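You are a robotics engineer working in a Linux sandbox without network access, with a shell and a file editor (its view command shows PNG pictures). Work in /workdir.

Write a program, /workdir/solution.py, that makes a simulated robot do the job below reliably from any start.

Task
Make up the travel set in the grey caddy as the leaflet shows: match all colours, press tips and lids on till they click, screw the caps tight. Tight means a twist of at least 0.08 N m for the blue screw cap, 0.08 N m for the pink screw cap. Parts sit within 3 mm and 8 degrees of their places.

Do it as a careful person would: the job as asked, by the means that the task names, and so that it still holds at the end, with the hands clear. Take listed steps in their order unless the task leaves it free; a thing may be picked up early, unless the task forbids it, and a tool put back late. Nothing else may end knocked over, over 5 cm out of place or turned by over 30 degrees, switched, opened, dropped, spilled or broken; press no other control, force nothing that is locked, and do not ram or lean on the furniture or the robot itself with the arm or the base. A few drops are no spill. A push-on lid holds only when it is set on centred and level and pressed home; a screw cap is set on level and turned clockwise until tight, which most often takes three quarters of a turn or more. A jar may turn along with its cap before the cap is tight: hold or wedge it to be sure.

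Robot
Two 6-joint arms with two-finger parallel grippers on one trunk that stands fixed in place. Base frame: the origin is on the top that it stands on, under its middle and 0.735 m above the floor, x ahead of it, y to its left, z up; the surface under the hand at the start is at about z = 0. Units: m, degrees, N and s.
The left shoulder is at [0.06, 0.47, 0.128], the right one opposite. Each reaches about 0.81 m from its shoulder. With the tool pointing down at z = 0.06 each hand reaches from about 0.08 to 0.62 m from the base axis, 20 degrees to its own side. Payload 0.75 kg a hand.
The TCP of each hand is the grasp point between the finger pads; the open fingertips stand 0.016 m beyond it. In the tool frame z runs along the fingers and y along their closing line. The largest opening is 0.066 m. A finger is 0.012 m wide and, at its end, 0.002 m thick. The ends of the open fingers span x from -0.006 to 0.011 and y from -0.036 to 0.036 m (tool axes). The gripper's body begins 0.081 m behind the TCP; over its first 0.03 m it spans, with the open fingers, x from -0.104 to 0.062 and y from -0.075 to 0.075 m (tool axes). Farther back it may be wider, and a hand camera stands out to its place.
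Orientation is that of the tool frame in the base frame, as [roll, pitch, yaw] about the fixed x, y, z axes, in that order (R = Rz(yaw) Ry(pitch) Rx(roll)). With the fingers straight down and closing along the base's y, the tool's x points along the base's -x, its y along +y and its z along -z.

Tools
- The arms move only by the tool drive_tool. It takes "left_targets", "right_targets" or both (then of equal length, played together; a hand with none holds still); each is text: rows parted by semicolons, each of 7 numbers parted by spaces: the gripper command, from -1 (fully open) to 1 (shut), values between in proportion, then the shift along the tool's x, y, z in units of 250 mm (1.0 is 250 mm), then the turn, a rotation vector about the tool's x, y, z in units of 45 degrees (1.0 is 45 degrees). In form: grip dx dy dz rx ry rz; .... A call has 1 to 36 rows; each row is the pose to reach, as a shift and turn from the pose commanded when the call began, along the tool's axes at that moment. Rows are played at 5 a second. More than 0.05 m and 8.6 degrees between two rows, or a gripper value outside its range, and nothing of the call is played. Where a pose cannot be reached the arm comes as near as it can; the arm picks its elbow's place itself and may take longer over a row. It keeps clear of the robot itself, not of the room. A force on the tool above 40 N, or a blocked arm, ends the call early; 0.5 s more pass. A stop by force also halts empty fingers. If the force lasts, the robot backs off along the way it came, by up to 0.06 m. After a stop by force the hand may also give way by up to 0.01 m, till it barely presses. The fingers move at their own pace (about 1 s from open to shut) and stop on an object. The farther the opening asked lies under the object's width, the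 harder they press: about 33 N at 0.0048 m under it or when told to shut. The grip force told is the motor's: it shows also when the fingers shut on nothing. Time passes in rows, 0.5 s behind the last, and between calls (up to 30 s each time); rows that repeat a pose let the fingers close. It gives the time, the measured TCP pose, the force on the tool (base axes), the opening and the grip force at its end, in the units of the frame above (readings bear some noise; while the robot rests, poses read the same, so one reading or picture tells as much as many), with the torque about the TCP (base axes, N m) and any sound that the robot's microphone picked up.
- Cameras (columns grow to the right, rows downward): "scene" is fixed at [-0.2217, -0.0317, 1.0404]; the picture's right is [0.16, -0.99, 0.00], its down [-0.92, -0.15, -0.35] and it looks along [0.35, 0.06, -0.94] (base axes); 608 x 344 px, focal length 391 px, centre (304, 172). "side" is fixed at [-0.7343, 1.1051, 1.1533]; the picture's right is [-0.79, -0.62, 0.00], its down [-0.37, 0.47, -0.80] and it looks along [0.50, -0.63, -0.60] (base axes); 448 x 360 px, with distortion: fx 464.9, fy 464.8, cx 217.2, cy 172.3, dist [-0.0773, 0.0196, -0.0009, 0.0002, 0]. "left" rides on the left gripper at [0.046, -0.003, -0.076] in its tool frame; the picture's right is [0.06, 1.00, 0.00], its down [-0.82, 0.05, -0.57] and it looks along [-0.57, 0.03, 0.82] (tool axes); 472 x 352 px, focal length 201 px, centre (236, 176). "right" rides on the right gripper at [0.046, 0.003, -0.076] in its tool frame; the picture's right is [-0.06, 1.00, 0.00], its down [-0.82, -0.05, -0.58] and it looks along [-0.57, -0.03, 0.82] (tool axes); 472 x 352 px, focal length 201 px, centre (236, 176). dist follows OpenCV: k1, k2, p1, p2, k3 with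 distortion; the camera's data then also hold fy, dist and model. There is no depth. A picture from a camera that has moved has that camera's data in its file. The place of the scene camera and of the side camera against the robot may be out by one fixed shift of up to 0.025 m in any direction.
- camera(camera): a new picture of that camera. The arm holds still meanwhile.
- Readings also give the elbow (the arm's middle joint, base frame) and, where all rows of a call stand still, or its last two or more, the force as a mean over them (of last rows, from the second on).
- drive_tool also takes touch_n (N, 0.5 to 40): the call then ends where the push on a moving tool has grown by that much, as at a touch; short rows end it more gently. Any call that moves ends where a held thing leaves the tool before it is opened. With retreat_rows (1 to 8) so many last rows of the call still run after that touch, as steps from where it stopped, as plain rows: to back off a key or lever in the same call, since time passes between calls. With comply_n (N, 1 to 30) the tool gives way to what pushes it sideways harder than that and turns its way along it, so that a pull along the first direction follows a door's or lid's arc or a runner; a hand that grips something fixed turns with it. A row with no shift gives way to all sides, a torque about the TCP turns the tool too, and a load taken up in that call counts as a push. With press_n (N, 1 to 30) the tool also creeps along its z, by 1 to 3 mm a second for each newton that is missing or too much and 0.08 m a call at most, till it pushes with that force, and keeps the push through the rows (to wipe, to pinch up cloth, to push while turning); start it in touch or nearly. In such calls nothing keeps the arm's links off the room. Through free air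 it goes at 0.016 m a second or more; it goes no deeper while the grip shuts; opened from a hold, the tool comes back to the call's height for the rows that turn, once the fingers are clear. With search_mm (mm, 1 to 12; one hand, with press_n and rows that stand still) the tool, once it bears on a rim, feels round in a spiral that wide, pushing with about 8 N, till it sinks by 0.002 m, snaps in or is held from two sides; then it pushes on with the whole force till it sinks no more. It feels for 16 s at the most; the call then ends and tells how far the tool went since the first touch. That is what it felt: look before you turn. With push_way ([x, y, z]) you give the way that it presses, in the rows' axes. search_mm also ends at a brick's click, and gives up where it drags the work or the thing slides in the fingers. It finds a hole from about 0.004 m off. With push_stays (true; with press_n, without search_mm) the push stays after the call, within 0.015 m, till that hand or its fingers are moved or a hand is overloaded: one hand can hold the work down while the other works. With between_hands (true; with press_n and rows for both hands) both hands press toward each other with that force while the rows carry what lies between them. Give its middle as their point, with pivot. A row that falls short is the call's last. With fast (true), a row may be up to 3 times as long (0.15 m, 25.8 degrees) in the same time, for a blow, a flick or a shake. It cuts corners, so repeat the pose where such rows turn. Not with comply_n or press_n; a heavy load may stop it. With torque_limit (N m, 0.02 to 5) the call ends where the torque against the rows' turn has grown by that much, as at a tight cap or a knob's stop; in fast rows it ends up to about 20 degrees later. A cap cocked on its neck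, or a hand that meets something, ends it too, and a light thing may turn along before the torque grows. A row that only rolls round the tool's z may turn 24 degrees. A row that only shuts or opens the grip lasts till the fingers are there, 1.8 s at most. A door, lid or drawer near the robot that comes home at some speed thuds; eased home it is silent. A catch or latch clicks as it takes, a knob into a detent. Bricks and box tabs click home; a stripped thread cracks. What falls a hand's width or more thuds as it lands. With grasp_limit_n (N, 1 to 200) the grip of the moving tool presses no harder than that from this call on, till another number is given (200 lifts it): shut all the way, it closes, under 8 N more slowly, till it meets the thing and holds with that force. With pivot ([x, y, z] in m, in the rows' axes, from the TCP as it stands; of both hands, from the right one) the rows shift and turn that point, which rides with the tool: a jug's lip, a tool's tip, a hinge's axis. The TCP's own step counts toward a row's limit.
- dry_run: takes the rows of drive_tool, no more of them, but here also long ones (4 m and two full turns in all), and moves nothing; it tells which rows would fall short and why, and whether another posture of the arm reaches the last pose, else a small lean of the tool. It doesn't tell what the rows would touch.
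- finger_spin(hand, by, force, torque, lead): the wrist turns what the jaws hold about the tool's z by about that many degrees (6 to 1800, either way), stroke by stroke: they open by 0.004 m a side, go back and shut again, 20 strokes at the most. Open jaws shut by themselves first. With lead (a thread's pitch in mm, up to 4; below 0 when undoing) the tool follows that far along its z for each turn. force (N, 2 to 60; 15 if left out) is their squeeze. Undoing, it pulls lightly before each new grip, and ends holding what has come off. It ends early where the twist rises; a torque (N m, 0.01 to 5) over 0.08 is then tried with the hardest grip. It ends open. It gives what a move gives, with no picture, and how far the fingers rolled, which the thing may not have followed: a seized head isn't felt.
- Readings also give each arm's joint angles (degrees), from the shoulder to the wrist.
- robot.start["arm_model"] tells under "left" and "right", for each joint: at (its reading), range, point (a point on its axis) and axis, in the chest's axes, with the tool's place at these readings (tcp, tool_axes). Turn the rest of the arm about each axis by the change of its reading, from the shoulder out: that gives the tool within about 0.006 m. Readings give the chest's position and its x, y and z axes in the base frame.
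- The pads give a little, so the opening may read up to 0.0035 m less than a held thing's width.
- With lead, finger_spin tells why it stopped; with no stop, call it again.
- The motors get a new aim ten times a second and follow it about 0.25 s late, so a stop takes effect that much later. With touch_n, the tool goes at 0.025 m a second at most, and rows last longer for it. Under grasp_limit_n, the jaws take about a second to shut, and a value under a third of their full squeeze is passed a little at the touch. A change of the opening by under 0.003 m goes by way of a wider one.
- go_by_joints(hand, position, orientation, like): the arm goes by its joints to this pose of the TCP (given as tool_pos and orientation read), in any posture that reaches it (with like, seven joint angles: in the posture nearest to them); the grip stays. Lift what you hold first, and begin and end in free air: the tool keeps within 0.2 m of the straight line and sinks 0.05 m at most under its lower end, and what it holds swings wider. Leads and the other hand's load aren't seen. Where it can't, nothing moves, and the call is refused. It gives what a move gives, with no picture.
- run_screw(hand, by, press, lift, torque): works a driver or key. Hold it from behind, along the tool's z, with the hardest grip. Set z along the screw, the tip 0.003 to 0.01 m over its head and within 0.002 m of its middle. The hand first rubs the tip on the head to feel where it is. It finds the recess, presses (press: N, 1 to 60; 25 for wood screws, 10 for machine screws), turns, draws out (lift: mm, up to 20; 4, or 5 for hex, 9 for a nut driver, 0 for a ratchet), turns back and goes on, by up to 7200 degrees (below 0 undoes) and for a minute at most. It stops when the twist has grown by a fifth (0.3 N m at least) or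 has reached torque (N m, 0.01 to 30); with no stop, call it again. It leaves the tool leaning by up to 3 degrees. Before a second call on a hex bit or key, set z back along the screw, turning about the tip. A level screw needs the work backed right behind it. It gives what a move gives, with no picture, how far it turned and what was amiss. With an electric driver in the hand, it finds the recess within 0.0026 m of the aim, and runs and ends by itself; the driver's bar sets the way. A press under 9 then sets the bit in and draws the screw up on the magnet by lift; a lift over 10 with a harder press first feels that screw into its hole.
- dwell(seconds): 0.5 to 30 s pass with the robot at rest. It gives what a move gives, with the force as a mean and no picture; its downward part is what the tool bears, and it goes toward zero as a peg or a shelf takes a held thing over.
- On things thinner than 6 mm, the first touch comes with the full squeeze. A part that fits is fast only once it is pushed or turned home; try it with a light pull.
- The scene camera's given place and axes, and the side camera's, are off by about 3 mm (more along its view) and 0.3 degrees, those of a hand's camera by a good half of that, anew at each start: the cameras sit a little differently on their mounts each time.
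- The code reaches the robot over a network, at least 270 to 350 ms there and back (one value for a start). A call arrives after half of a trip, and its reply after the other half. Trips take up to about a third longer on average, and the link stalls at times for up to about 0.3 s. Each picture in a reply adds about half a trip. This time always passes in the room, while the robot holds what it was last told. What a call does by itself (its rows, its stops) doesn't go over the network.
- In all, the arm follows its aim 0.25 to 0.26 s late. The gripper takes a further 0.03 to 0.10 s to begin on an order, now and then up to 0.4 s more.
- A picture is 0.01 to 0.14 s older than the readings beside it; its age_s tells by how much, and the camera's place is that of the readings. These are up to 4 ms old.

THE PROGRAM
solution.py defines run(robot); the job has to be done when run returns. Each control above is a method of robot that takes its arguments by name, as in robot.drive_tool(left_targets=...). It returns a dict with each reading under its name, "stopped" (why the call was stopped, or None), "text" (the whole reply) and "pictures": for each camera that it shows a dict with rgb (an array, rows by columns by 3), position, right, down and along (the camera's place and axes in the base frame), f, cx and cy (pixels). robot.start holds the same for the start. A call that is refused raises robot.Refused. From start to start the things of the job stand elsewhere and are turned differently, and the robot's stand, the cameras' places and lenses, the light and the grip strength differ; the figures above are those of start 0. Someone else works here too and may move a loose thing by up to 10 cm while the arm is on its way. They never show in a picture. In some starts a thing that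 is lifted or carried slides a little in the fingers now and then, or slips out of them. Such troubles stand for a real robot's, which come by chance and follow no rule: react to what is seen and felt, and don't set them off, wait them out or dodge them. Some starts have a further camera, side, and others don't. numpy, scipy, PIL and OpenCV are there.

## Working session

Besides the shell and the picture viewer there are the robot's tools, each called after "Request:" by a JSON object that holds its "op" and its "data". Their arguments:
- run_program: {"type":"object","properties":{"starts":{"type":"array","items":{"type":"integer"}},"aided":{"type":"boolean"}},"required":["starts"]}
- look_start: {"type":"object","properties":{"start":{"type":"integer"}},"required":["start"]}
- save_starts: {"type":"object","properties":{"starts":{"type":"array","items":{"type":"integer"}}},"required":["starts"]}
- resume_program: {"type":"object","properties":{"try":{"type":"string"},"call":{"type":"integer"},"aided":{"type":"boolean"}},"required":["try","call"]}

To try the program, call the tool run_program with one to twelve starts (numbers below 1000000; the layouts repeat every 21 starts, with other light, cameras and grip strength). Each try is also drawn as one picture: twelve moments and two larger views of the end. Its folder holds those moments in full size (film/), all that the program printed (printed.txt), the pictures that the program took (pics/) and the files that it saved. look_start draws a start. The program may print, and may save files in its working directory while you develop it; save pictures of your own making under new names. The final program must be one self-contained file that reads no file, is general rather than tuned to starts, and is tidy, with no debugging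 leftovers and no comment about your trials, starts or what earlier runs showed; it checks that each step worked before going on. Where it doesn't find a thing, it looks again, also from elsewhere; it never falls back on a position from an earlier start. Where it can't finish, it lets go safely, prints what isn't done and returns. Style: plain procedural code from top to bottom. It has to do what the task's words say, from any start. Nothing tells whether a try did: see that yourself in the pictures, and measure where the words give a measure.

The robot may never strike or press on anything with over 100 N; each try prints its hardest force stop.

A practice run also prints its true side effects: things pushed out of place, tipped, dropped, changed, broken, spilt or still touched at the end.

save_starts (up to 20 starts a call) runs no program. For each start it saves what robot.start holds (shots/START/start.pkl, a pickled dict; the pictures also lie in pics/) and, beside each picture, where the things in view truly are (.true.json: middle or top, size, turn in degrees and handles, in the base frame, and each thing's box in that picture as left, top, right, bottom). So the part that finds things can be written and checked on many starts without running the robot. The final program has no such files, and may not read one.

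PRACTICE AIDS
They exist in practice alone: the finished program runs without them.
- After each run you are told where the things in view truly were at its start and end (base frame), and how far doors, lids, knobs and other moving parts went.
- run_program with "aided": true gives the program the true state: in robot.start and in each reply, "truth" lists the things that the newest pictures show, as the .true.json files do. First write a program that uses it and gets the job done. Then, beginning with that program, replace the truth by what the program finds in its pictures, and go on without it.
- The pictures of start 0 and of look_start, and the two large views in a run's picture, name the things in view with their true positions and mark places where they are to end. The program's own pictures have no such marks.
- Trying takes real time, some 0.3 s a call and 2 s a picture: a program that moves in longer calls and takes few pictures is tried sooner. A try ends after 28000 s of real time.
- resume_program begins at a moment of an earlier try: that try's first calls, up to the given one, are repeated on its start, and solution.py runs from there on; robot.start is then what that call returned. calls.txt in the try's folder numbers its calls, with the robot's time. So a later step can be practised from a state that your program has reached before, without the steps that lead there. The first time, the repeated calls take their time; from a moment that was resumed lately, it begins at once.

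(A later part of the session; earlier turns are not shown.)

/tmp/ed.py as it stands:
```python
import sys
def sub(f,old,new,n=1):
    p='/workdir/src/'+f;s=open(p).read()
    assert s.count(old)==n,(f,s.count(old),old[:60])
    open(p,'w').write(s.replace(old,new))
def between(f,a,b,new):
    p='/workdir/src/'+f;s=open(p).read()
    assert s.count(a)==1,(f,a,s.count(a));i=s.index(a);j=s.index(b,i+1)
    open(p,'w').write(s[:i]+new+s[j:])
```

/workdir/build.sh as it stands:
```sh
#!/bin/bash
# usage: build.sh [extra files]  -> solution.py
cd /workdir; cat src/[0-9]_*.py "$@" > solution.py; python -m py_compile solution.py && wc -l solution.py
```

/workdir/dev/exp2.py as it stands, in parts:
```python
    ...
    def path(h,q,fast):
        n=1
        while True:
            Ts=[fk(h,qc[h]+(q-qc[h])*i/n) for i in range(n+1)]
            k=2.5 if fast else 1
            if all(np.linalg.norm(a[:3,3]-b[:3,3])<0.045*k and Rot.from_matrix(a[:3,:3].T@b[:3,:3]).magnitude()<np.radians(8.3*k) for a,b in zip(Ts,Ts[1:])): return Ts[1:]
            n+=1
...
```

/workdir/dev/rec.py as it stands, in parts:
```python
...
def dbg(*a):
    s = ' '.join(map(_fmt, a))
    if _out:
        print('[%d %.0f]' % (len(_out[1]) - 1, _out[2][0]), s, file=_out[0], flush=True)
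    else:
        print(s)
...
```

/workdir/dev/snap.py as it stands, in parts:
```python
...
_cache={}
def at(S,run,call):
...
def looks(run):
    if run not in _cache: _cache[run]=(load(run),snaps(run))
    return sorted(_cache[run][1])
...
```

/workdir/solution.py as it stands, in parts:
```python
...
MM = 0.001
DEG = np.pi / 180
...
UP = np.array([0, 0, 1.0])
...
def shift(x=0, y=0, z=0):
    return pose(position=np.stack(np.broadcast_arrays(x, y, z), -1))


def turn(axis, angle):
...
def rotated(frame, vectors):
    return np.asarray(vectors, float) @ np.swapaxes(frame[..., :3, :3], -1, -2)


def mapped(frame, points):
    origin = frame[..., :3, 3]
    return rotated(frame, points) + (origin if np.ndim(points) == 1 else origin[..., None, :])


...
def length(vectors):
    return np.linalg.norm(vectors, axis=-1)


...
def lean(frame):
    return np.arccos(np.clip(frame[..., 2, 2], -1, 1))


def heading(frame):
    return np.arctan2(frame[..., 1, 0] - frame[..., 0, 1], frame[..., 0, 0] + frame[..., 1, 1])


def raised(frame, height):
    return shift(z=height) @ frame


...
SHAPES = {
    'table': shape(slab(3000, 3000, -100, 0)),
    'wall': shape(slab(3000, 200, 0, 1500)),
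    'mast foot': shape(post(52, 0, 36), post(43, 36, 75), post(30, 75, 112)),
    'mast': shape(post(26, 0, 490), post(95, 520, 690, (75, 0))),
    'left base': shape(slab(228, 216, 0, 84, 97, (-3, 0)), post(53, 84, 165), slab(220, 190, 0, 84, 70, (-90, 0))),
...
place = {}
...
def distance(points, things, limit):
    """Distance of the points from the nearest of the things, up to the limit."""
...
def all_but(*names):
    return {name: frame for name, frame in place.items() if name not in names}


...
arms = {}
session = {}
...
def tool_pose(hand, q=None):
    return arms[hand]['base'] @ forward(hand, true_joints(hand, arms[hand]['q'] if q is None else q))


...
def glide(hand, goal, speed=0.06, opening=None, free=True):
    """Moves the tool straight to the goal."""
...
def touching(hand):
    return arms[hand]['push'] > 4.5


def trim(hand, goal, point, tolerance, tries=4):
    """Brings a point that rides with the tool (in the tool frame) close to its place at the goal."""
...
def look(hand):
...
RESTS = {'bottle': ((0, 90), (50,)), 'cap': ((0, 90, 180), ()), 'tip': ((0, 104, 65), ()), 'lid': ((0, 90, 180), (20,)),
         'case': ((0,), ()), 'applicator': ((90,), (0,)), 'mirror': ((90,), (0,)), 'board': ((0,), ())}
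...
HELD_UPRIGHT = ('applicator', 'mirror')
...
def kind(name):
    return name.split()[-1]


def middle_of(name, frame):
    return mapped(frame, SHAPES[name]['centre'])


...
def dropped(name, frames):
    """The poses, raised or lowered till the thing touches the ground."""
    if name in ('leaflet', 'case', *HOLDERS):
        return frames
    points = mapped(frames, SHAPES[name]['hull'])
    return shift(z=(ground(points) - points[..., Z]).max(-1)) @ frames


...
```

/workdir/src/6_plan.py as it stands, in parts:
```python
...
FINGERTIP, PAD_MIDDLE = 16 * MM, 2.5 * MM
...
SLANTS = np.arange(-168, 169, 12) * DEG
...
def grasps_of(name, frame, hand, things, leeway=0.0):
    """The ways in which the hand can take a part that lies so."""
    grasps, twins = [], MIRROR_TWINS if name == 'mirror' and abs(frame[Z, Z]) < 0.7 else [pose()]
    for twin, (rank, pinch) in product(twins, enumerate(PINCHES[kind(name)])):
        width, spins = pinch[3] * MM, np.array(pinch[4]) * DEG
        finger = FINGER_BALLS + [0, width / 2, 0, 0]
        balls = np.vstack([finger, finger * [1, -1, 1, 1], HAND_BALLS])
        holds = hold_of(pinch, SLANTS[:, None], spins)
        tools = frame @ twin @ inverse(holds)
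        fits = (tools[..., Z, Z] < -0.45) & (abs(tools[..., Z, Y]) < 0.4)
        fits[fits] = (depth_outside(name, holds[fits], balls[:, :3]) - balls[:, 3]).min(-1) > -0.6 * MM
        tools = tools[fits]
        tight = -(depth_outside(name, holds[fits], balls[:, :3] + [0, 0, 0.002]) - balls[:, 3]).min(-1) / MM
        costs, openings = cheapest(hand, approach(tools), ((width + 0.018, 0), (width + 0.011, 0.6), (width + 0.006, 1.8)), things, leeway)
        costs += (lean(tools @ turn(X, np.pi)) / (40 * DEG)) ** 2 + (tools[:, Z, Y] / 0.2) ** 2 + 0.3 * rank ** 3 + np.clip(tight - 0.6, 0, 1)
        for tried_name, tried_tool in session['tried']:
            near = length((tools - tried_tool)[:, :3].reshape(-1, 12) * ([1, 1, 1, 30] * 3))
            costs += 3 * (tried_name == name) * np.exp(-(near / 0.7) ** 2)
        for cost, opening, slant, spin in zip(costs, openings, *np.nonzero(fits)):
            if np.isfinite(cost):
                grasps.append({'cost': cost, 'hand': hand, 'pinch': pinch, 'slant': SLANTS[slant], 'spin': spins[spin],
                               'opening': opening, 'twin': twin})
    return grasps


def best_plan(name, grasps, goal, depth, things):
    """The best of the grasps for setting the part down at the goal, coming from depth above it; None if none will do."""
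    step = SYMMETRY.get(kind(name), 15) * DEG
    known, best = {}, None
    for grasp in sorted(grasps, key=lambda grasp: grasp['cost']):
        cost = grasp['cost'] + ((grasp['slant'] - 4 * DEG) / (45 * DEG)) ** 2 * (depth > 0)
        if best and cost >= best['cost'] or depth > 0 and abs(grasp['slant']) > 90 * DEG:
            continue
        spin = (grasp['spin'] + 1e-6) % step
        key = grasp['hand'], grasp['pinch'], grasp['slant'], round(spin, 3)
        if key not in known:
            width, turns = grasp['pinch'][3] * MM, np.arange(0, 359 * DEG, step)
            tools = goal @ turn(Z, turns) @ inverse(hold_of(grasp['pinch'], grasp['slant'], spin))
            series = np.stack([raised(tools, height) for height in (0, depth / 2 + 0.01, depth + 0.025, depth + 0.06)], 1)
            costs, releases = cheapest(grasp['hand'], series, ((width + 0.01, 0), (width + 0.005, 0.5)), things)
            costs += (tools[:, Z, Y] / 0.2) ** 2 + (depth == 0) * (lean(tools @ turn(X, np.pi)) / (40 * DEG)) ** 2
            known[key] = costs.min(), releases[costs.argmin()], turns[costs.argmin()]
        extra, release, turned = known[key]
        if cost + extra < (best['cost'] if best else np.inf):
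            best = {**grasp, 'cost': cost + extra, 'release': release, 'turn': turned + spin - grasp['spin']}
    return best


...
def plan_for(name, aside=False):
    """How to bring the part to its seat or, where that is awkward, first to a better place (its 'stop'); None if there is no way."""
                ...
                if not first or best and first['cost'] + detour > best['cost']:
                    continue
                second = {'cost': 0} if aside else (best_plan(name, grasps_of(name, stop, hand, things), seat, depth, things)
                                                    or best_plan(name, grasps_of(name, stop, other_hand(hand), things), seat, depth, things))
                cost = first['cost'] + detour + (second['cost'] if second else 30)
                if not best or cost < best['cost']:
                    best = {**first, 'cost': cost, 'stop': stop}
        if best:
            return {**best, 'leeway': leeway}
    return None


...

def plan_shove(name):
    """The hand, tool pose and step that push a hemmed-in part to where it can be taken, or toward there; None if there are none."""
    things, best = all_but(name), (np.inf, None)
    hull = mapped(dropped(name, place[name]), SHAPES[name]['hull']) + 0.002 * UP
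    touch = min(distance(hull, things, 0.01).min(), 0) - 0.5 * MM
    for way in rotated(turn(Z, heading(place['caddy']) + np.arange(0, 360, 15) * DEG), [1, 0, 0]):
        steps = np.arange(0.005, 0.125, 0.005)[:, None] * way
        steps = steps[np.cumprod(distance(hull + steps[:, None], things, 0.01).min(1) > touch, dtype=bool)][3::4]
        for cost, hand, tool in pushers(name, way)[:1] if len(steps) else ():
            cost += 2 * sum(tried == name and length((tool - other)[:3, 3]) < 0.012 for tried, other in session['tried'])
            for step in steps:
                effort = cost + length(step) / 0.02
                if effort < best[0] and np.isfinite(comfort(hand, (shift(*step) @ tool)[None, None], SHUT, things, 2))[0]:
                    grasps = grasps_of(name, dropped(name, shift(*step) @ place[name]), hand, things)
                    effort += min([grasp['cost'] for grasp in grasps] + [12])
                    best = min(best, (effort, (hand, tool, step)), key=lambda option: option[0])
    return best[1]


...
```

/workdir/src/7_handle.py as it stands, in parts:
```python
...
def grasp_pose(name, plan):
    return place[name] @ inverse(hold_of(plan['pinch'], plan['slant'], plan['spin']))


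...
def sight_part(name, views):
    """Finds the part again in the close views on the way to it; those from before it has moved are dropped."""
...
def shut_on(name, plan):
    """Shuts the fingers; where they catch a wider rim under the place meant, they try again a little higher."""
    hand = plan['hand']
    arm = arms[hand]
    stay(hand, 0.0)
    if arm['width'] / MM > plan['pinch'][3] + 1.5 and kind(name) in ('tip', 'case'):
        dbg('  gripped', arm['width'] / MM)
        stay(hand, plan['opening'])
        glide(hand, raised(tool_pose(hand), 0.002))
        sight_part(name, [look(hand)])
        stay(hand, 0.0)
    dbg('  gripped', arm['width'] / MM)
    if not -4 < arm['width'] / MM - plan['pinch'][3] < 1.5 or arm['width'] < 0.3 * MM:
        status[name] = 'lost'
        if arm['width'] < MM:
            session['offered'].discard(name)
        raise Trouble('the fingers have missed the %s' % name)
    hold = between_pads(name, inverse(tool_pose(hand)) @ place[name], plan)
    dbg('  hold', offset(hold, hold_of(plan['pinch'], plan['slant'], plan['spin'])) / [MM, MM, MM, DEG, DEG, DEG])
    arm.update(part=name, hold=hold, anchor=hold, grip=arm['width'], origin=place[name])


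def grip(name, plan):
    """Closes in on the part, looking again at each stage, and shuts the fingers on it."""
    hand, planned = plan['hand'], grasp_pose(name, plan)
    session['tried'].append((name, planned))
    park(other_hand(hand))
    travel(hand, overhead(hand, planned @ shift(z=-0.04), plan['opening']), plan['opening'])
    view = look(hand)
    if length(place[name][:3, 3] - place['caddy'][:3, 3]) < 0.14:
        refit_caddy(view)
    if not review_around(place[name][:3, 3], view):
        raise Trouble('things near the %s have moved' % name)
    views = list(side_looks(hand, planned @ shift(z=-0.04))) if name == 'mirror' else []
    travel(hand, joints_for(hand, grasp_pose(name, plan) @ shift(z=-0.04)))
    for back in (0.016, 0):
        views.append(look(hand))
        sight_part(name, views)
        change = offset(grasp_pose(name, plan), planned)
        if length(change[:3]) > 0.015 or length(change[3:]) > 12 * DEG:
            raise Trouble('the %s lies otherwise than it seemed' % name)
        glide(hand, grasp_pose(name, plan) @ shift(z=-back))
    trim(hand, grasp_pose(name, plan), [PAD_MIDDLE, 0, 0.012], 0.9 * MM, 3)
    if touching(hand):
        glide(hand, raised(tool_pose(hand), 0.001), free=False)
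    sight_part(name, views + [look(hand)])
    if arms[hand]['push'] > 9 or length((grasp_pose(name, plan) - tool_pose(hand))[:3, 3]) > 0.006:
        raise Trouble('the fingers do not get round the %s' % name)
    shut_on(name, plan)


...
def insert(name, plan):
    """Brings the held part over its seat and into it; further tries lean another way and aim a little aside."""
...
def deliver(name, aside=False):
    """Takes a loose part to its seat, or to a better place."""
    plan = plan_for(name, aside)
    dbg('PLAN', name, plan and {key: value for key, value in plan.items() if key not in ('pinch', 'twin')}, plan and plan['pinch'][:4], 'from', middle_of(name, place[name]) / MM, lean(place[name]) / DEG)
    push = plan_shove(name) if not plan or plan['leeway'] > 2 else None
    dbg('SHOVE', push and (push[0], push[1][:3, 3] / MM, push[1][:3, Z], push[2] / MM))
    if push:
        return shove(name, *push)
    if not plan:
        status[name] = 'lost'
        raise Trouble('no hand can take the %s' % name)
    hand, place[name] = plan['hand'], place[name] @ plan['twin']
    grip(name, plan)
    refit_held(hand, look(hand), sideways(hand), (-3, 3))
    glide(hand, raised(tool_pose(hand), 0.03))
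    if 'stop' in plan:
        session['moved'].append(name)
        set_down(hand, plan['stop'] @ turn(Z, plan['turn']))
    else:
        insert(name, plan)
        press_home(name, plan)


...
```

Request:
{"op": "resume_program", "data": {"try": "026_start106", "call": 212}}

```text
start 106: the program ran to its end; ended at 479 s after 84 calls; force stops 0; side effects: none; picture: runs/027_start106/film.png
truly, at the start (base frame, m): travel caddy middle [0.14, -0.04, 0.014], turned -90.0 degrees; blue dropper bottle middle [0.23, 0.122, 0.041], turned 161.0 degrees; pink dropper bottle middle [-0.036, 0.183, 0.033], turned -28.0 degrees; flat lens case middle [0.023, -0.208, 0.012], turned -138.0 degrees; pocket mirror middle [0.214, -0.271, 0.037], turned -79.0 degrees; lens applicator middle [0.205, 0.175, 0.038], turned -90.0 degrees; blue dropper tip middle [0.168, 0.222, 0.02], turned -150.0 degrees; blue screw cap middle [0.173, 0.102, 0.024], turned 53.0 degrees; pink dropper tip middle [0.05, 0.331, 0.012], turned 135.0 degrees; pink screw cap middle [0.211, 0.254, 0.024], turned -35.0 degrees; white press lid middle [-0.004, -0.35, 0.006], turned 178.0 degrees; green press lid middle [0.237, 0.002, 0.006], turned 152.0 degrees; travel set leaflet middle [0.382, -0.03, 0.133], turned -91.0 degrees; first travel set parts board middle [0.14, 0.175, 0.01], turned -90.0 degrees; second travel set parts board middle [0.149, -0.284, 0.011], turned -79.0 degrees
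truly, at the end (base frame, m): travel caddy middle [0.142, -0.041, 0.014], turned -91.0 degrees; blue dropper bottle middle [0.167, 0.015, 0.041], turned 89.0 degrees; pink dropper bottle middle [0.166, -0.039, 0.041], turned 89.0 degrees; flat lens case middle [0.023, -0.208, 0.012], turned -138.0 degrees; pocket mirror middle [0.214, -0.271, 0.037], turned -79.0 degrees; lens applicator middle [0.205, 0.175, 0.038], turned -90.0 degrees; blue dropper tip middle [0.167, 0.014, 0.079], turned 73.0 degrees; blue screw cap middle [0.173, 0.103, 0.024], turned 46.0 degrees; pink dropper tip middle [0.166, -0.039, 0.079], turned -4.0 degrees; pink screw cap middle [0.211, 0.254, 0.024], turned -35.0 degrees; white press lid middle [-0.004, -0.35, 0.006], turned 178.0 degrees; green press lid middle [0.237, 0.002, 0.006], turned 152.0 degrees; second travel set parts board middle [0.149, -0.284, 0.011], turned -79.0 degrees; first travel set parts board middle [0.14, 0.175, 0.01], turned -90.0 degrees; travel set leaflet middle [0.382, -0.03, 0.133], turned -91.0 degrees
{'blue bottle': 'done', 'pink bottle': 'done', 'blue tip': 'done', 'pink tip': 'done', 'blue cap': 'loose', 'pink cap': 'loose', 'case': 'loose', 'green lid': 'loose', 'white lid': 'loose', 'mirror': 'loose', 'applicator': 'loose'}
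```

```bash
cd /workdir; grep -v "review\|caddy \|host\|trim" runs/027_start106/dbg.txt | cut -c1-190 | head -50; echo "026_start101,301,blue cap" > resume.txt
```

```text
[0 0] ==  blue tip lost
[3 339]   hunt blue tip [171.5 28.7 40.2] ([175.0 51.9 9.2] 0.67 0.97 23.04 1)
[6 343]   hunt blue tip [175.0 51.9 9.2] ([175.2 51.4 7.6] 0.69 0.92 49.89 2)
[6 343] ==  blue tip loose
[6 343] PLAN blue tip None None from [175.2 51.4 7.6] 104.02
[6 343] SHOVE (left [162.2 60.4 21.8] [0.3 -0.3 -0.9] [60.0 -1.0 0.0])
[10 353]   loose blue tip 0.84 75.31 [0.1 -0.4 -1.0 0.1 0.0 -0.2] tilt 103.99
[13 357]   loose blue tip 0.76 78.17 [0.1 -0.0 -0.1 -0.1 0.0 0.2] tilt 103.99
[17 366] ==  blue tip lost
[20 368]   hunt blue tip [235.4 50.0 6.5] ([214.9 41.3 6.2] 0.87 0.91 36.09 1)
[23 373]   hunt blue tip [235.4 50.0 6.5] ([214.5 41.7 7.0] 0.79 0.91 62.70 2)
[23 373] ==  blue tip loose
[23 373] PLAN blue tip cost=12.63 hand=left slant=1.88 spin=0.00 opening=0.03 release=0.02 turn=4.71 stop=[348.5 422.0 9.4 104.0] leeway=0 (0 8 4 14.50) from [214.5 41.7 7.0] 104.01
[23 373] SHOVE None
[27 396]   loose blue tip 0.82 48.29 [0.1 -0.0 -0.7 -0.0 0.1 0.2] tilt 104.00
[29 398]   loose blue tip 0.80 100.26 [-0.0 -0.1 0.3 0.1 -0.0 -0.3] tilt 104.00
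[34 404]   loose blue tip 0.77 153.25 [-0.1 0.0 -0.4 -0.0 0.0 0.2] tilt 103.97
[35 406]   gripped 13.30
[35 406]   hold [-0.0 -0.0 -0.6 0.1 -0.2 -0.0]
[36 406]   held blue tip 0.53 38.69 [-0.1 -0.1 -0.0 -0.0 -0.0 -0.0]
[39 413]   held blue tip 0.73 53.43 [-0.4 -0.0 -0.0 -0.0 -0.0 -0.2]
[41 417]   down [0.4 -0.3 17.5 -0.0 0.4 -0.4] 1.60
[42 418]   down [-0.2 -0.2 6.5 -0.1 0.1 0.3] 1.30
[43 420]   down [-0.4 -0.3 2.3 -0.0 0.5 0.3] 1.30
[44 421]   down [-0.4 -0.4 0.2 -0.0 0.4 0.3] 1.10
[45 422]   down [-0.4 -0.4 -1.7 -0.0 0.4 0.3] 4.40
[49 427] ==  blue tip loose
[49 427] PLAN blue tip cost=4.22 hand=left slant=1.26 spin=0.00 opening=0.03 release=0.02 turn=4.19 leeway=0 (0 17 2 11) from [359.5 420.4 5.9] 104.05
[49 427] SHOVE None
[53 432]   loose blue tip 0.90 48.05 [-0.3 -0.4 0.1 -0.0 -0.2 0.0] tilt 103.98
[55 434]   loose blue tip 0.83 101.06 [0.4 0.1 0.9 -0.0 -0.0 -0.0] tilt 103.94
[58 437]   loose blue tip 0.75 143.39 [-0.5 0.0 -1.2 0.0 0.1 0.0] tilt 104.01
[59 440]   gripped 13.30
[62 442]   loose blue tip 0.84 53.71 [0.2 -1.0 1.0 -0.1 0.0 -0.3] tilt 104.01
[63 444]   gripped 9.20
[63 444]   hold [-2.0 0.0 2.4 -0.1 0.5 -0.0]
[64 444]   held blue tip 0.16 9.92 [-0.1 0.0 0.0 -0.0 0.0 -0.0]
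[67 451]   held blue tip 0.25 16.00 [0.5 -0.1 0.0 0.0 0.0 0.0]
[67 451]   way [0.2 -1.0 0.0] [0.2 -1.0 -0.0]
[69 453]   held blue tip 0.14 8.45 [0.3 0.2 0.0 -0.0 -0.0 -0.0]
[69 453]   SLID 0.67 46.81 [-3.5 -4.2 -4.4 -29.5 17.5 5.3]
[72 459]   hover [-1.3 0.3 3.1 0.2 13.1 0.1]
[73 460]   dip [-2.3 1.1 -2.6 0.7 13.2 -0.4] 0.50
[74 462]   dip [-2.1 1.3 -3.1 0.8 13.2 -0.3] 1.50
[75 463]   dip [-1.5 1.7 -3.8 0.9 13.0 -0.5] 2.90
[76 465]   slide [2.2 0.3 -3.3 0.3 12.7 0.2] 0.40
[77 467]   straight [1.4 0.7 -4.8 1.0 -0.3 -0.5] 1.80
[78 469]   sink [1.6 -0.5 -4.3 0.4 -0.5 -0.5] 0.50
[79 471]    > drive_tool heard: snap
[79 471]   press 7.00 [1.7 1.4 -6.2 0.7 -1.7 -1.1] 13.00
```

Request:
{"op": "resume_program", "data": {"try": "026_start101", "call": 301}}

```text
start 101: the program ran to its end; ended at 693 s after 134 calls; force stops 0; side effects: none; picture: runs/028_start101/film.png
truly, at the start (base frame, m): travel caddy middle [0.151, -0.042, 0.014], turned -90.0 degrees; blue dropper bottle middle [-0.009, 0.279, 0.013], turned -75.0 degrees; pink dropper bottle middle [0.226, 0.389, 0.033], turned 116.0 degrees; flat lens case middle [0.021, -0.156, 0.013], turned 122.0 degrees; pocket mirror middle [0.206, -0.245, 0.037], turned -90.0 degrees; lens applicator middle [0.205, 0.175, 0.038], turned -90.0 degrees; blue dropper tip middle [0.18, 0.059, 0.006], turned 117.0 degrees; blue screw cap middle [0.031, 0.317, 0.016], turned 159.0 degrees; pink dropper tip middle [0.142, 0.32, 0.012], turned -63.0 degrees; pink screw cap middle [0.002, 0.166, 0.016], turned -119.0 degrees; white press lid middle [0.094, -0.338, 0.011], turned -166.0 degrees; green press lid middle [0.204, -0.303, 0.014], turned -62.0 degrees; travel set leaflet middle [0.387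, 0.016, 0.133], turned -89.0 degrees; first travel set parts board middle [0.14, 0.175, 0.01], turned -90.0 degrees; second travel set parts board middle [0.14, -0.245, 0.011], turned -90.0 degrees
truly, at the end (base frame, m): travel caddy middle [0.151, -0.036, 0.014], turned -93.0 degrees; blue dropper bottle middle [0.178, 0.018, 0.041], turned -96.0 degrees; pink dropper bottle middle [0.175, -0.036, 0.041], turned 176.0 degrees; flat lens case middle [0.021, -0.156, 0.013], turned 122.0 degrees; pocket mirror middle [0.206, -0.245, 0.037], turned -90.0 degrees; lens applicator middle [0.205, 0.175, 0.038], turned -90.0 degrees; blue dropper tip middle [0.178, 0.018, 0.079], turned -139.0 degrees; blue screw cap middle [0.178, 0.018, 0.079], turned -126.0 degrees; pink dropper tip middle [0.175, -0.036, 0.079], turned 66.0 degrees; pink screw cap middle [0.175, -0.036, 0.079], turned 44.0 degrees; white press lid middle [0.094, -0.338, 0.011], turned -166.0 degrees; green press lid middle [0.204, -0.303, 0.014], turned -62.0 degrees; second travel set parts board middle [0.14, -0.245, 0.011], turned -90.0 degrees; first travel set parts board middle [0.14, 0.175, 0.01], turned -90.0 degrees; travel set leaflet middle [0.387, 0.016, 0.133], turned -89.0 degrees
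{'blue bottle': 'done', 'pink bottle': 'done', 'blue tip': 'done', 'pink tip': 'done', 'blue cap': 'done', 'pink cap': 'done', 'case': 'loose', 'green lid': 'loose', 'white lid': 'loose', 'mirror': 'loose', 'applicator': 'loose'}
```

```bash
cd /workdir; grep -v "review\|caddy \|host\|trim\|twist" runs/028_start101/dbg.txt | cut -c1-190 | head -40;  grep -H "gripped" runs/0{20,21,22,23,26,27}*/dbg.txt -A2 | grep -A2 "gripped 9\.\|gripped 8\.\|gripped 10\." | grep "held.*tip" | wc -l
```

```text
[0 0] ==  blue cap lost
[3 482]   hunt blue cap [179.0 13.6 44.2] ([132.9 61.7 17.9] 0.67 0.93 49.80 1)
[6 486]   hunt blue cap [132.9 61.7 17.9] ([131.1 60.3 13.6] 0.85 0.96 102.81 2)
[6 486] ==  blue cap loose
[6 486] PLAN blue cap None None from [131.1 60.3 13.6] 90.07
[6 486] SHOVE (left [158.6 64.9 19.6] [-0.4 0.0 -0.9] [-39.9 2.8 0.0])
[10 495]   loose blue cap 0.96 95.31 [-1.0 -0.9 -2.6 -0.0 -0.1 1.6] tilt 89.94
[12 497]   loose blue cap 0.91 123.77 [-0.1 0.1 -0.0 0.0 0.0 -0.1] tilt 89.95
[16 505] ==  blue cap lost
[19 508]   hunt blue cap [90.2 62.7 11.4] ([88.6 66.1 10.9] 0.93 0.96 47.93 1)
[22 512]   hunt blue cap [90.2 62.7 11.4] ([89.3 67.2 11.0] 0.67 0.91 81.07 2)
[22 512] ==  blue cap loose
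[22 512] PLAN blue cap cost=11.25 hand=left slant=1.68 spin=0.26 opening=0.04 release=0.03 turn=4.45 stop=[90.1 231.8 19.4 90.0] leeway=0 (0 19 4 23) from [89.3 67.2 11.0] 90.02
[22 512] SHOVE None
[26 534]   loose blue cap 0.81 79.35 [0.9 0.3 -1.3 -0.0 -0.4 0.0] tilt 90.11
[28 536]   loose blue cap 0.78 164.69 [0.1 0.1 0.2 0.0 0.2 -0.1] tilt 90.30
[32 541]   loose blue cap 0.78 258.17 [-0.0 -0.0 0.2 0.0 0.3 -0.0] tilt 90.60
[33 543]   gripped 21.30
[33 543]   hold [-0.5 0.0 1.7 -0.2 0.3 0.0]
[34 543]   held blue cap 0.56 65.54 [-0.6 0.1 0.0 0.0 0.2 0.2]
[37 547]   held blue cap 0.66 79.01 [-0.5 -0.1 -0.0 0.0 0.4 0.1]
[39 551]   down [-0.5 1.4 18.3 0.8 0.2 -0.1] 0.60
[40 553]   down [0.1 0.4 7.1 0.3 0.1 0.0] 1.80
[41 554]   down [0.4 0.2 2.8 -0.0 -0.1 0.0] 2.10
[42 556]   down [0.7 0.7 -0.4 0.1 -0.1 0.1] 1.50
[43 557]   down [0.9 0.4 -1.9 -0.0 -0.1 0.3] 7.20
[47 561] ==  blue cap loose
[47 561] PLAN blue cap cost=2.11 hand=left slant=0.84 spin=0.00 opening=0.04 release=0.03 turn=1.31 leeway=0 (0 21 8 23) from [98.3 218.6 17.7] 90.88
[47 561] SHOVE None
[51 566]   loose blue cap 1.00 73.76 [0.6 0.1 1.0 -0.5 -0.4 0.0] tilt 89.99
[53 568]   loose blue cap 0.94 139.85 [0.1 -0.1 0.2 0.0 0.0 0.1] tilt 90.00
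[55 570]   loose blue cap 0.88 197.19 [-0.0 0.1 -0.1 0.0 0.0 -0.0] tilt 90.00
[56 572]   gripped 21.30
[56 572]   hold [0.4 0.0 -0.7 -0.0 0.1 -0.0]
[57 572]   held blue cap 0.65 48.69 [-0.2 -0.2 -0.0 0.0 0.0 -0.1]
[60 578]   held blue cap 0.76 57.00 [-0.2 -0.2 -0.1 0.0 -0.1 -0.1]
[60 578]   way [0.3 -1.0 0.0] [0.3 -1.0 -0.0]
[67 586]   held blue cap 0.70 52.73 [-0.2 -0.2 -0.1 0.0 -0.1 -0.1]
[69 589]   hover [0.8 -0.6 4.7 -0.0 5.0 -0.2]
[70 591]   dip [-1.7 -2.1 -4.3 -1.0 5.5 0.4] 0.60
79
```

```bash
cd /workdir; cat > t99.py <<'E'
import glob,re
for f in sorted(glob.glob('runs/02[0-9]*/dbg.txt')):
    L=open(f).read().split('\n')
    for i,l in enumerate(L):
        if 'PLAN' in l and ' tip ' in l and 'None' not in l and float(l.split()[-1])>30:
            seg=[]
            for m in L[i+1:]:
                if '== ' in m or 'PLAN' in m: break
                seg.append(m)
            g=[m.split()[-1] for m in seg if 'gripped' in m];h=[m.split('hold')[1] for m in seg if ' hold ' in m];s=[m.split()[5] for m in seg if ' held ' in m]
            end='snap' if any('snap' in m for m in seg) else 'down' if any(' down ' in m for m in seg) else ''.join(m.split('TROUBLE')[1][:50] for m in seg if 'TROUBLE' in m)
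            print(f[5:-8],l.split()[0],re.search(r'slant=\S+',l).group(),re.search(r'\(0 [^)]*\)',l).group(),l.split()[-1],g,h[0][:16] if h else '',s[:4],'hov',sum('hover' in m for m in seg),end)
E
python t99.py
```

```text
020_start1 [568 slant=-1.88 (0 8 4 14.50) 104.03 ['12.90']  [-0.3 0.0 -0.2  ['0.37', '0.63'] hov 0 down
020_start1 [592 slant=1.26 (0 17 2 11) 103.81 ['9.60']  [0.8 0.0 -1.7 - ['0.70', '0.70', '0.68'] hov 1 snap
020_start5 [108 slant=1.47 (0 17 2 11) 104.00 ['0.00']  [] hov 0  blue tip the fingers have missed the blue tip
020_start5 [182 slant=1.47 (0 17 2 11) 103.99 ['9.40']  [-0.5 0.0 -1.4  ['0.75', '0.59', '0.65'] hov 0 down
020_start5 [206 slant=-1.88 (0 17 2 11) 104.33 ['9.40']  [1.5 0.0 -1.5 0 ['0.17', '0.48'] hov 0 down
020_start5 [227 slant=1.47 (0 17 2 11) 103.88 ['9.40']  [-0.7 -0.0 -0.3 ['0.77', '0.68', '0.79'] hov 0 down
020_start5 [251 slant=-1.26 (0 17 2 11) 104.37 ['9.40']  [0.1 -0.0 0.6 - ['0.63', '0.56', '0.34'] hov 1 
020_start5 [307 slant=1.47 (0 17 2 11) 103.92 ['9.40']  [-2.4 -0.0 -1.8 ['0.31', '0.49', '0.66'] hov 1 snap
021_start5 [109 slant=1.47 (0 17 2 11) 104.01 ['9.40']  [-0.1 -0.0 0.0  ['0.83', '0.61', '0.70'] hov 1 snap
021_start7 [107 slant=2.09 (0 8 4 14.50) 104.05 ['13.30']  [0.9 0.0 -0.3 - ['0.49', '0.59'] hov 0 down
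021_start7 [129 slant=1.47 (0 17 2 11) 104.03 ['9.70']  [-0.1 0.0 0.1 0 ['0.80', '0.62', '0.46'] hov 1 snap
022_start1 [154 slant=1.26 (0 17 2 11) 103.98 ['9.60']  [0.4 -0.0 -1.4  ['0.81', '0.74', '0.82'] hov 1 snap
022_start12 [106 slant=-1.88 (0 17 2 11) 104.05 ['11.00']  [-0.7 -0.0 -0.5 ['0.56', 'in', 'the'] hov 0  blue tip the left arm was stopped: stopped in row
022_start12 [155 slant=1.47 (0 17 2 11) 104.00 ['9.40']  [1.0 -0.0 -1.6  ['0.71', '0.49', '0.49'] hov 1 snap
022_start13 [127 slant=1.26 (0 17 2 11) 104.05 ['9.50']  [0.1 -0.0 -1.1  ['0.67', '0.57', '0.52'] hov 1 snap
022_start9 [109 slant=1.47 (0 17 2 11) 104.12 ['9.50']  [-0.8 -0.0 1.5  ['0.78', '0.69', '0.64', '0.76'] hov 1 snap
023_start10 [179 slant=2.09 (0 8 4 14.50) 104.02 ['13.20']  [-0.8 0.0 0.6 0 ['0.46', '0.58'] hov 0 down
023_start10 [201 slant=1.47 (0 17 2 11) 104.00 ['9.60']  [-0.2 -0.0 -0.8 ['0.87', '0.44', '0.34', '0.36'] hov 1 snap
023_start14 [107 slant=-1.88 (0 17 2 11) 104.19 ['10.10']  [0.0 0.0 0.9 -0 ['0.47', '0.49'] hov 0 down
023_start14 [129 slant=1.26 (0 17 2 11) 103.94 ['13.00', '13.10']  [] hov 0  blue tip the fingers have missed the blue tip
023_start14 [179 slant=-1.26 (0 17 2 11) 104.00 ['9.40']  [-0.8 -0.0 2.7  ['0.68', '0.70', '0.61'] hov 1 snap
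023_start15 [141 slant=1.05 (0 17 2 11) 103.99 ['9.40']  [-0.0 -0.0 0.4  ['0.82', '0.67', '0.62'] hov 1 snap
023_start17 [134 slant=-2.09 (0 8 4 14.50) 104.06 ['12.90']  [-2.1 -0.0 0.4  ['0.49', '0.56'] hov 0 down
023_start17 [157 slant=1.26 (0 17 2 11) 104.11 ['9.30']  [0.1 -0.0 0.7 - ['0.84', '0.66', '0.70'] hov 1 snap
023_start18 [143 slant=2.09 (0 8 4 14.50) 103.95 ['13.10']  [0.4 -0.0 -3.1  ['0.32', '0.35'] hov 0 down
023_start18 [165 slant=1.26 (0 17 2 11) 104.00 ['13.10', '13.10']  [] hov 0  pink tip the fingers have missed the pink tip
023_start18 [188 slant=-1.26 (0 17 2 11) 104.02 ['9.60']  [-0.0 0.0 1.7 - ['0.40', '0.55', '0.58'] hov 1 snap
023_start5 [105 slant=1.47 (0 17 2 11) 104.01 ['9.40']  [0.1 0.0 -0.1 0 ['0.92', '0.51', '0.63'] hov 1 snap
026_start101 [105 slant=1.88 (0 8 4 14.50) 104.08 ['12.90']  [0.1 0.0 -0.6 0 ['0.56', '0.64'] hov 0 down
026_start101 [128 slant=1.26 (0 17 2 11) 104.07 ['9.50']  [0.6 -0.0 -1.7  ['0.86', '0.75', '0.74'] hov 1 snap
026_start102 [139 slant=2.09 (0 8 4 14.50) 103.97 ['12.90']  [0.2 -0.0 -1.1  ['0.32', '0.41'] hov 0 down
026_start102 [163 slant=1.26 (0 17 2 11) 104.03 ['9.50']  [0.4 0.0 -1.9 - ['0.67', '0.57', '0.57'] hov 1 snap
026_start106 [151 slant=1.26 (0 17 2 11) 104.04 ['9.20']  [-0.9 -0.0 1.5  ['0.08', '0.12', '0.12', '0.19'] hov 3 
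026_start106 [553 slant=1.88 (0 17 2 11) 104.01 []  [] hov 0  blue tip the fingers do not get round the blue ti
026_start106 [563 slant=2.51 (0 8 4 14.50) 104.03 []  [] hov 0  blue tip the blue tip lies otherwise than it seem
026_start106 [570 slant=1.47 (0 17 2 11) 103.98 []  [] hov 0  blue tip the blue tip lies otherwise than it seem
026_start106 [575 slant=2.51 (0 8 4 14.50) 104.05 []  [] hov 0  blue tip the blue tip lies otherwise than it seem
026_start110 [111 slant=1.47 (0 17 2 11) 104.00 ['9.50']  [-0.1 -0.0 0.7  ['0.66', '0.45', '0.41'] hov 1 snap
027_start106 [23 slant=1.88 (0 8 4 14.50) 104.01 ['13.30']  [-0.0 -0.0 -0.6 ['0.53', '0.73'] hov 0 down
027_start106 [49 slant=1.26 (0 17 2 11) 104.05 ['13.30', '9.20']  [-2.0 0.0 2.4 - ['0.16', '0.25', '0.14'] hov 1 snap
```

```bash
cd /workdir; export OMP_NUM_THREADS=1 OPENBLAS_NUM_THREADS=1; cat > /tmp/e1.py <<'E'
import sys;sys.path.insert(0,'/tmp')
from ed import *
sub('6_plan.py',"""grasps.append({'cost': cost, 'hand': hand, 'pinch': pinch, 'slant': SLANTS[slant], 'spin': spins[spin],
                               'opening': opening, 'twin': twin})""","""grasps.append({'cost': cost, 'effort': cost + leeway, 'hand': hand, 'pinch': pinch, 'slant': SLANTS[slant],
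                               'spin': spins[spin], 'opening': opening, 'twin': twin})""")
sub('6_plan.py',"return {**best, 'leeway': leeway}","return best")
sub('6_plan.py','''def plan_shove(name):
    """The hand, tool pose and step that push a hemmed-in part to where it can be taken, or toward there; None if there are none."""
    things, best = all_but(name), (np.inf, None)
    hull = mapped(dropped(name, place[name]), SHAPES[name]['hull']) + 0.002 * UP
    touch = min(distance(hull, things, 0.01).min(), 0) - 0.5 * MM
''','''def plan_shove(name, limit):
    """The hand, tool pose and step that push a hemmed-in part toward where it can be taken; None if all that costs over the limit."""
    if limit < 2 or name in HELD_UPRIGHT and lean(place[name]) < 30 * DEG:
        return None
    things, best = all_but(name), (limit, None)
    hull = mapped(dropped(name, place[name]), SHAPES[name]['hull']) + 0.002 * UP
    touch = np.clip(distance(hull, things, 0.01).min(), -3 * MM, 0) - 0.5 * MM
''')
sub('7_handle.py',"push = plan_shove(name) if not plan or plan['leeway'] > 2 else None","push = plan_shove(name, plan['effort'] - 6 if plan else np.inf)")
sub('7_handle.py',"        glide(hand, raised(tool_pose(hand), 0.002))\n        sight_part","        glide(hand, shift(*0.002 * place[name][:3, Z]) @ tool_pose(hand))\n        sight_part")
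sub('7_handle.py','they try again a little higher.','they try again a little farther up the part.')
sub('7_handle.py','''    trim(hand, grasp_pose(name, plan), [PAD_MIDDLE, 0, 0.012], 0.9 * MM, 3)
    if touching(hand):
        glide(hand, raised(tool_pose(hand), 0.001), free=False)
    sight_part(name, views + [look(hand)])
    if arms[hand]['push'] > 9 or length((grasp_pose(name, plan) - tool_pose(hand))[:3, 3]) > 0.006:
''','''    for tries in (3, 2):
        trim(hand, grasp_pose(name, plan), [PAD_MIDDLE, 0, 0.012], 0.9 * MM, tries)
        landed = touching(hand)
        if landed:
            glide(hand, raised(tool_pose(hand), 0.001), free=False)
        sight_part(name, views + [look(hand)])
        miss = length((grasp_pose(name, plan) - tool_pose(hand))[:3, 3])
        if landed or miss < 1.5 * MM or miss > 0.006:
            break
    if arms[hand]['push'] > 9 or miss > 0.006:
''')
E
python /tmp/e1.py; ./build.sh dev/rec.py dev/aid.py; cat > t100.py <<'E'
import sys,time;sys.path.insert(0,'dev')
from snap import *
import solution as S
from solution import *
S.dbg=lambda *a:0
rng=np.random.default_rng(int(sys.argv[1]))
runs=['026_start%d'%k for k in (100,102,103,105,107,108,109,110,20)]
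for name in sys.argv[3:]:
  for i in range(int(sys.argv[2])):
    run=runs[rng.integers(len(runs))];looks(run);import snap;sn=snap._cache[run][1]
    c=[c for c in sorted(sn) if any(a['part']==name for a in sn[c][2].values())][0]
    c=max(k for k in sn if k<c-8);v=at(S,run,c);C=S.place['caddy']
    while True:
        tilt=rng.choice(RESTS[kind(name)][0][-2 if kind(name) in('tip',) else 1 if kind(name) in('cap','bottle') else 0:][:1 if kind(name)!='lid' else 3])
        side=rng.integers(4);n=rotated(C@turn(Z,side*np.pi/2),[1,0,0])*[1,1,0];t=np.cross(UP,n);h=(0.085,0.052)
        yaw=heading(C)+side*np.pi/2+rng.choice([0,np.pi])+rng.normal(0,0.15)+(np.pi/2 if rng.random()<0.25 else 0)
        f=shift(*C[:3,3]+n*(h[side%2]+0.05)+t*rng.uniform(-1,1)*h[1-side%2])@turn(Z,yaw)@turn(X,tilt*DEG)@shift(*-SHAPES[name]['centre'])
        H=mapped(f,SHAPES[name]['hull']);f=shift(*-n*(((H-C[:3,3])@n).min()-h[side%2]-0.0005)-UP*H[:,Z].min())@f
        if distance(mapped(f,SHAPES[name]['hull'])+0.001*UP,all_but(name),0.01).min()>-0.0005: break
    S.place[name]=f;out=[];t0=time.time()
    for k in range(4):
        p=plan_for(name);q=plan_shove(name,p['effort']-6 if p else np.inf);out.append('%s'%('-' if not p else '%.1f/%.1f'%(p['effort'],p['cost'])))
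        if not q: break
        out.append('>%s %.0f'%(q[0][0],length(q[2])/MM));S.place[name]=dropped(name,shift(*q[2])@S.place[name]);S.session['moved'].append(name)
    print(name,run[-3:],'side',side,np.round(middle_of(name,f)/MM),tilt,' '.join(out),'%.0fs'%(time.time()-t0),flush=True)
E
(python t100.py 1 12 "blue tip" "pink cap" "mirror" > /tmp/o1 2>&1 & python t100.py 2 9 "pink bottle" "green lid" case applicator > /tmp/o2 2>&1; wait); cat /tmp/o1 /tmp/o2
```

```text
2477 solution.py
blue tip 107 side 2 [150.  49.   6.] 104 - >l 60 0.4/10.7 21s
blue tip t20 side 3 [ 73. -47.   6.] 104 - >r 20 - >r 20 - 3s
blue tip 100 side 0 [ 196. -149.    6.] 104 - >r 60 0.6/10.8 7s
blue tip 109 side 0 [ 107. -123.    6.] 104 0.3/6.6 5s
blue tip t20 side 0 [ 134. -130.    6.] 104 - >r 40 3.1/5.6 4s
blue tip 103 side 0 [ 144. -147.    6.] 104 24.3/26.1 >r 20 27.4/24.5 >r 20 28.0/25.6 >r 20 14.3/30.5 >r 60 24s
blue tip t20 side 1 [196. -14.   6.] 104 2.4/8.5 11s
blue tip 102 side 1 [ 190. -126.    6.] 104 20.6/22.5 >r 20 0.3/10.5 19s
blue tip 109 side 2 [102.  70.   6.] 104 - >l 120 3.0/6.7 16s
blue tip 107 side 0 [ 149. -138.    6.] 104 - >r 80 1.1/11.9 19s
blue tip 109 side 2 [120.  68.   6.] 104 - >l 100 6.3/10.0 16s
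blue tip 109 side 3 [74. 33.  6.] 104 - >l 20 - 2s
pink cap 107 side 0 [ 145. -143.   11.] 90 29.0/26.8 >r 80 0.3/4.7 6s
pink cap 110 side 2 [126.  46.  11.] 90 - >l 60 0.4/2.7 2s
pink cap 105 side 3 [ 68. -98.  11.] 90 - >r 40 1.5/4.4 2s
pink cap 103 side 3 [  77. -116.   11.] 90 - >r 40 1.6/4.4 2s
pink cap 110 side 1 [213.  21.  11.] 90 - >r 40 1.4/4.7 2s
pink cap 108 side 3 [249. -75.  11.] 90 - >r 20 - 1s
pink cap 109 side 3 [ 53. -73.  11.] 90 2.9/7.0 6s
pink cap 102 side 1 [195. -15.  11.] 90 - >r 60 1.1/4.5 2s
pink cap 109 side 0 [ 109. -122.   11.] 90 - >r 60 3.0/6.1 3s
pink cap 105 side 2 [112.  50.  11.] 90 - >l 80 0.9/3.0 2s
pink cap 107 side 2 [99. 51. 11.] 90 - >l 40 6.0/10.4 14s
pink cap 105 side 1 [203.  36.  11.] 90 0.2/3.1 15s
mirror 100 side 1 [240. -69.   2.] 90 - >l 20 - >l 20 - >r 20 27.6/25.0 3s
mirror 109 side 1 [216.  23.   2.] 90 - >l 20 3.0/39.7 12s
mirror 109 side 1 [205. -65.   2.] 90 - >l 40 2.8/38.8 19s
mirror 102 side 3 [ 54. -97.   2.] 90 - >l 20 - >r 20 3.5/20.7 20s
mirror 109 side 0 [ 145. -139.    2.] 90 - >r 40 3.4/39.5 9s
mirror 107 side 1 [224. -77.   2.] 90 - >r 20 - >l 20 23.3/20.8 >r 20 7.3/10.6 4s
mirror 103 side 1 [223.   5.   2.] 90 - >l 40 4.9/6.7 4s
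mirror 105 side 1 [214. -55.   2.] 90 - >r 40 5.4/7.4 3s
mirror t20 side 3 [ 53. -94.   2.] 90 - >r 20 5.3/18.5 13s
mirror t20 side 1 [212. -55.   2.] 90 2.4/11.0 12s
mirror 102 side 1 [212. -75.   2.] 90 - >r 40 6.9/8.9 2s
mirror 105 side 1 [ 210. -104.    2.] 90 - >r 40 5.7/7.6 5s
pink bottle 110 side 1 [236. -89.  13.] 90 0.0/4.2 10s
pink bottle 109 side 0 [ 108. -144.   13.] 90 0.0/4.1 11s
pink bottle 109 side 1 [195. -32.  13.] 90 - >r 40 0.0/8.1 15s
pink bottle 105 side 2 [87. 53. 13.] 90 - >l 120 0.0/8.1 15s
pink bottle 103 side 1 [ 227. -104.   13.] 90 0.0/4.1 10s
pink bottle 109 side 1 [198. -10.  13.] 90 - >r 40 4.6/7.1 14s
pink bottle 107 side 1 [207. -48.  13.] 90 - >r 40 0.8/9.7 16s
pink bottle 107 side 1 [207. -38.  13.] 90 - >r 20 0.3/9.3 15s
pink bottle 100 side 1 [230.  12.  13.] 90 - >l 20 2.3/10.6 12s
green lid 100 side 3 [  97. -101.    6.] 0 0.4/1.2 1s
green lid 105 side 1 [200. -29.   6.] 180 12.0/18.0 >r 20 4.9/17.0 24s
green lid 102 side 0 [ 128. -145.    6.] 0 0.4/1.2 1s
green lid 100 side 1 [231. -13.  15.] 90 - >r 60 0.1/10.7 33s
green lid 108 side 0 [181.  51.  15.] 90 2.8/9.4 11s
green lid 107 side 1 [ 214. -120.    6.] 180 - >r 20 - >r 20 2.7/20.6 18s
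green lid 108 side 2 [ 190. -143.    6.] 180 10.4/17.8 >r 20 8.4/19.9 18s
green lid 103 side 1 [213.  23.   6.] 0 0.4/1.2 1s
green lid 103 side 2 [192.  46.   6.] 0 0.4/1.2 1s
case 110 side 1 [237. -31.   8.] 0 0.4/0.5 1s
case 110 side 1 [236.   6.   8.] 0 0.1/0.1 1s
case 107 side 3 [ 65. -46.   8.] 0 2.0/4.5 13s
case 105 side 3 [  44. -111.    8.] 0 0.2/0.2 1s
case 109 side 1 [219.  -6.   8.] 0 0.1/0.3 1s
case t20 side 3 [ 57. -91.   8.] 0 3.6/3.7 0s
case 105 side 3 [  44. -114.    8.] 0 0.1/0.1 1s
case 100 side 3 [92. 16.  8.] 0 1.2/2.2 0s
case 102 side 3 [ 61. -99.   8.] 0 0.8/3.0 16s
applicator 102 side 2 [144.  49.   6.] 90 - >l 60 2.6/11.2 12s
applicator 100 side 2 [191.  39.   6.] 90 - >l 40 0.3/8.9 10s
applicator 103 side 0 [  98. -147.    6.] 90 22.6/19.1 >r 60 1.0/2.6 1s
applicator 102 side 0 [ 109. -148.    6.] 90 6.9/11.5 4s
applicator 100 side 2 [118.  40.   6.] 90 23.5/23.6 >l 40 0.6/9.3 17s
applicator 103 side 1 [205. -35.   6.] 90 22.3/20.1 >l 40 6.8/9.1 16s
applicator 108 side 3 [247. -69.   6.] 90 - >l 20 - >l 20 - >r 20 - 2s
applicator 107 side 1 [227. -69.   6.] 90 0.3/4.9 6s
applicator 103 side 2 [159.  40.   6.] 90 - >l 40 1.0/3.1 1s
```

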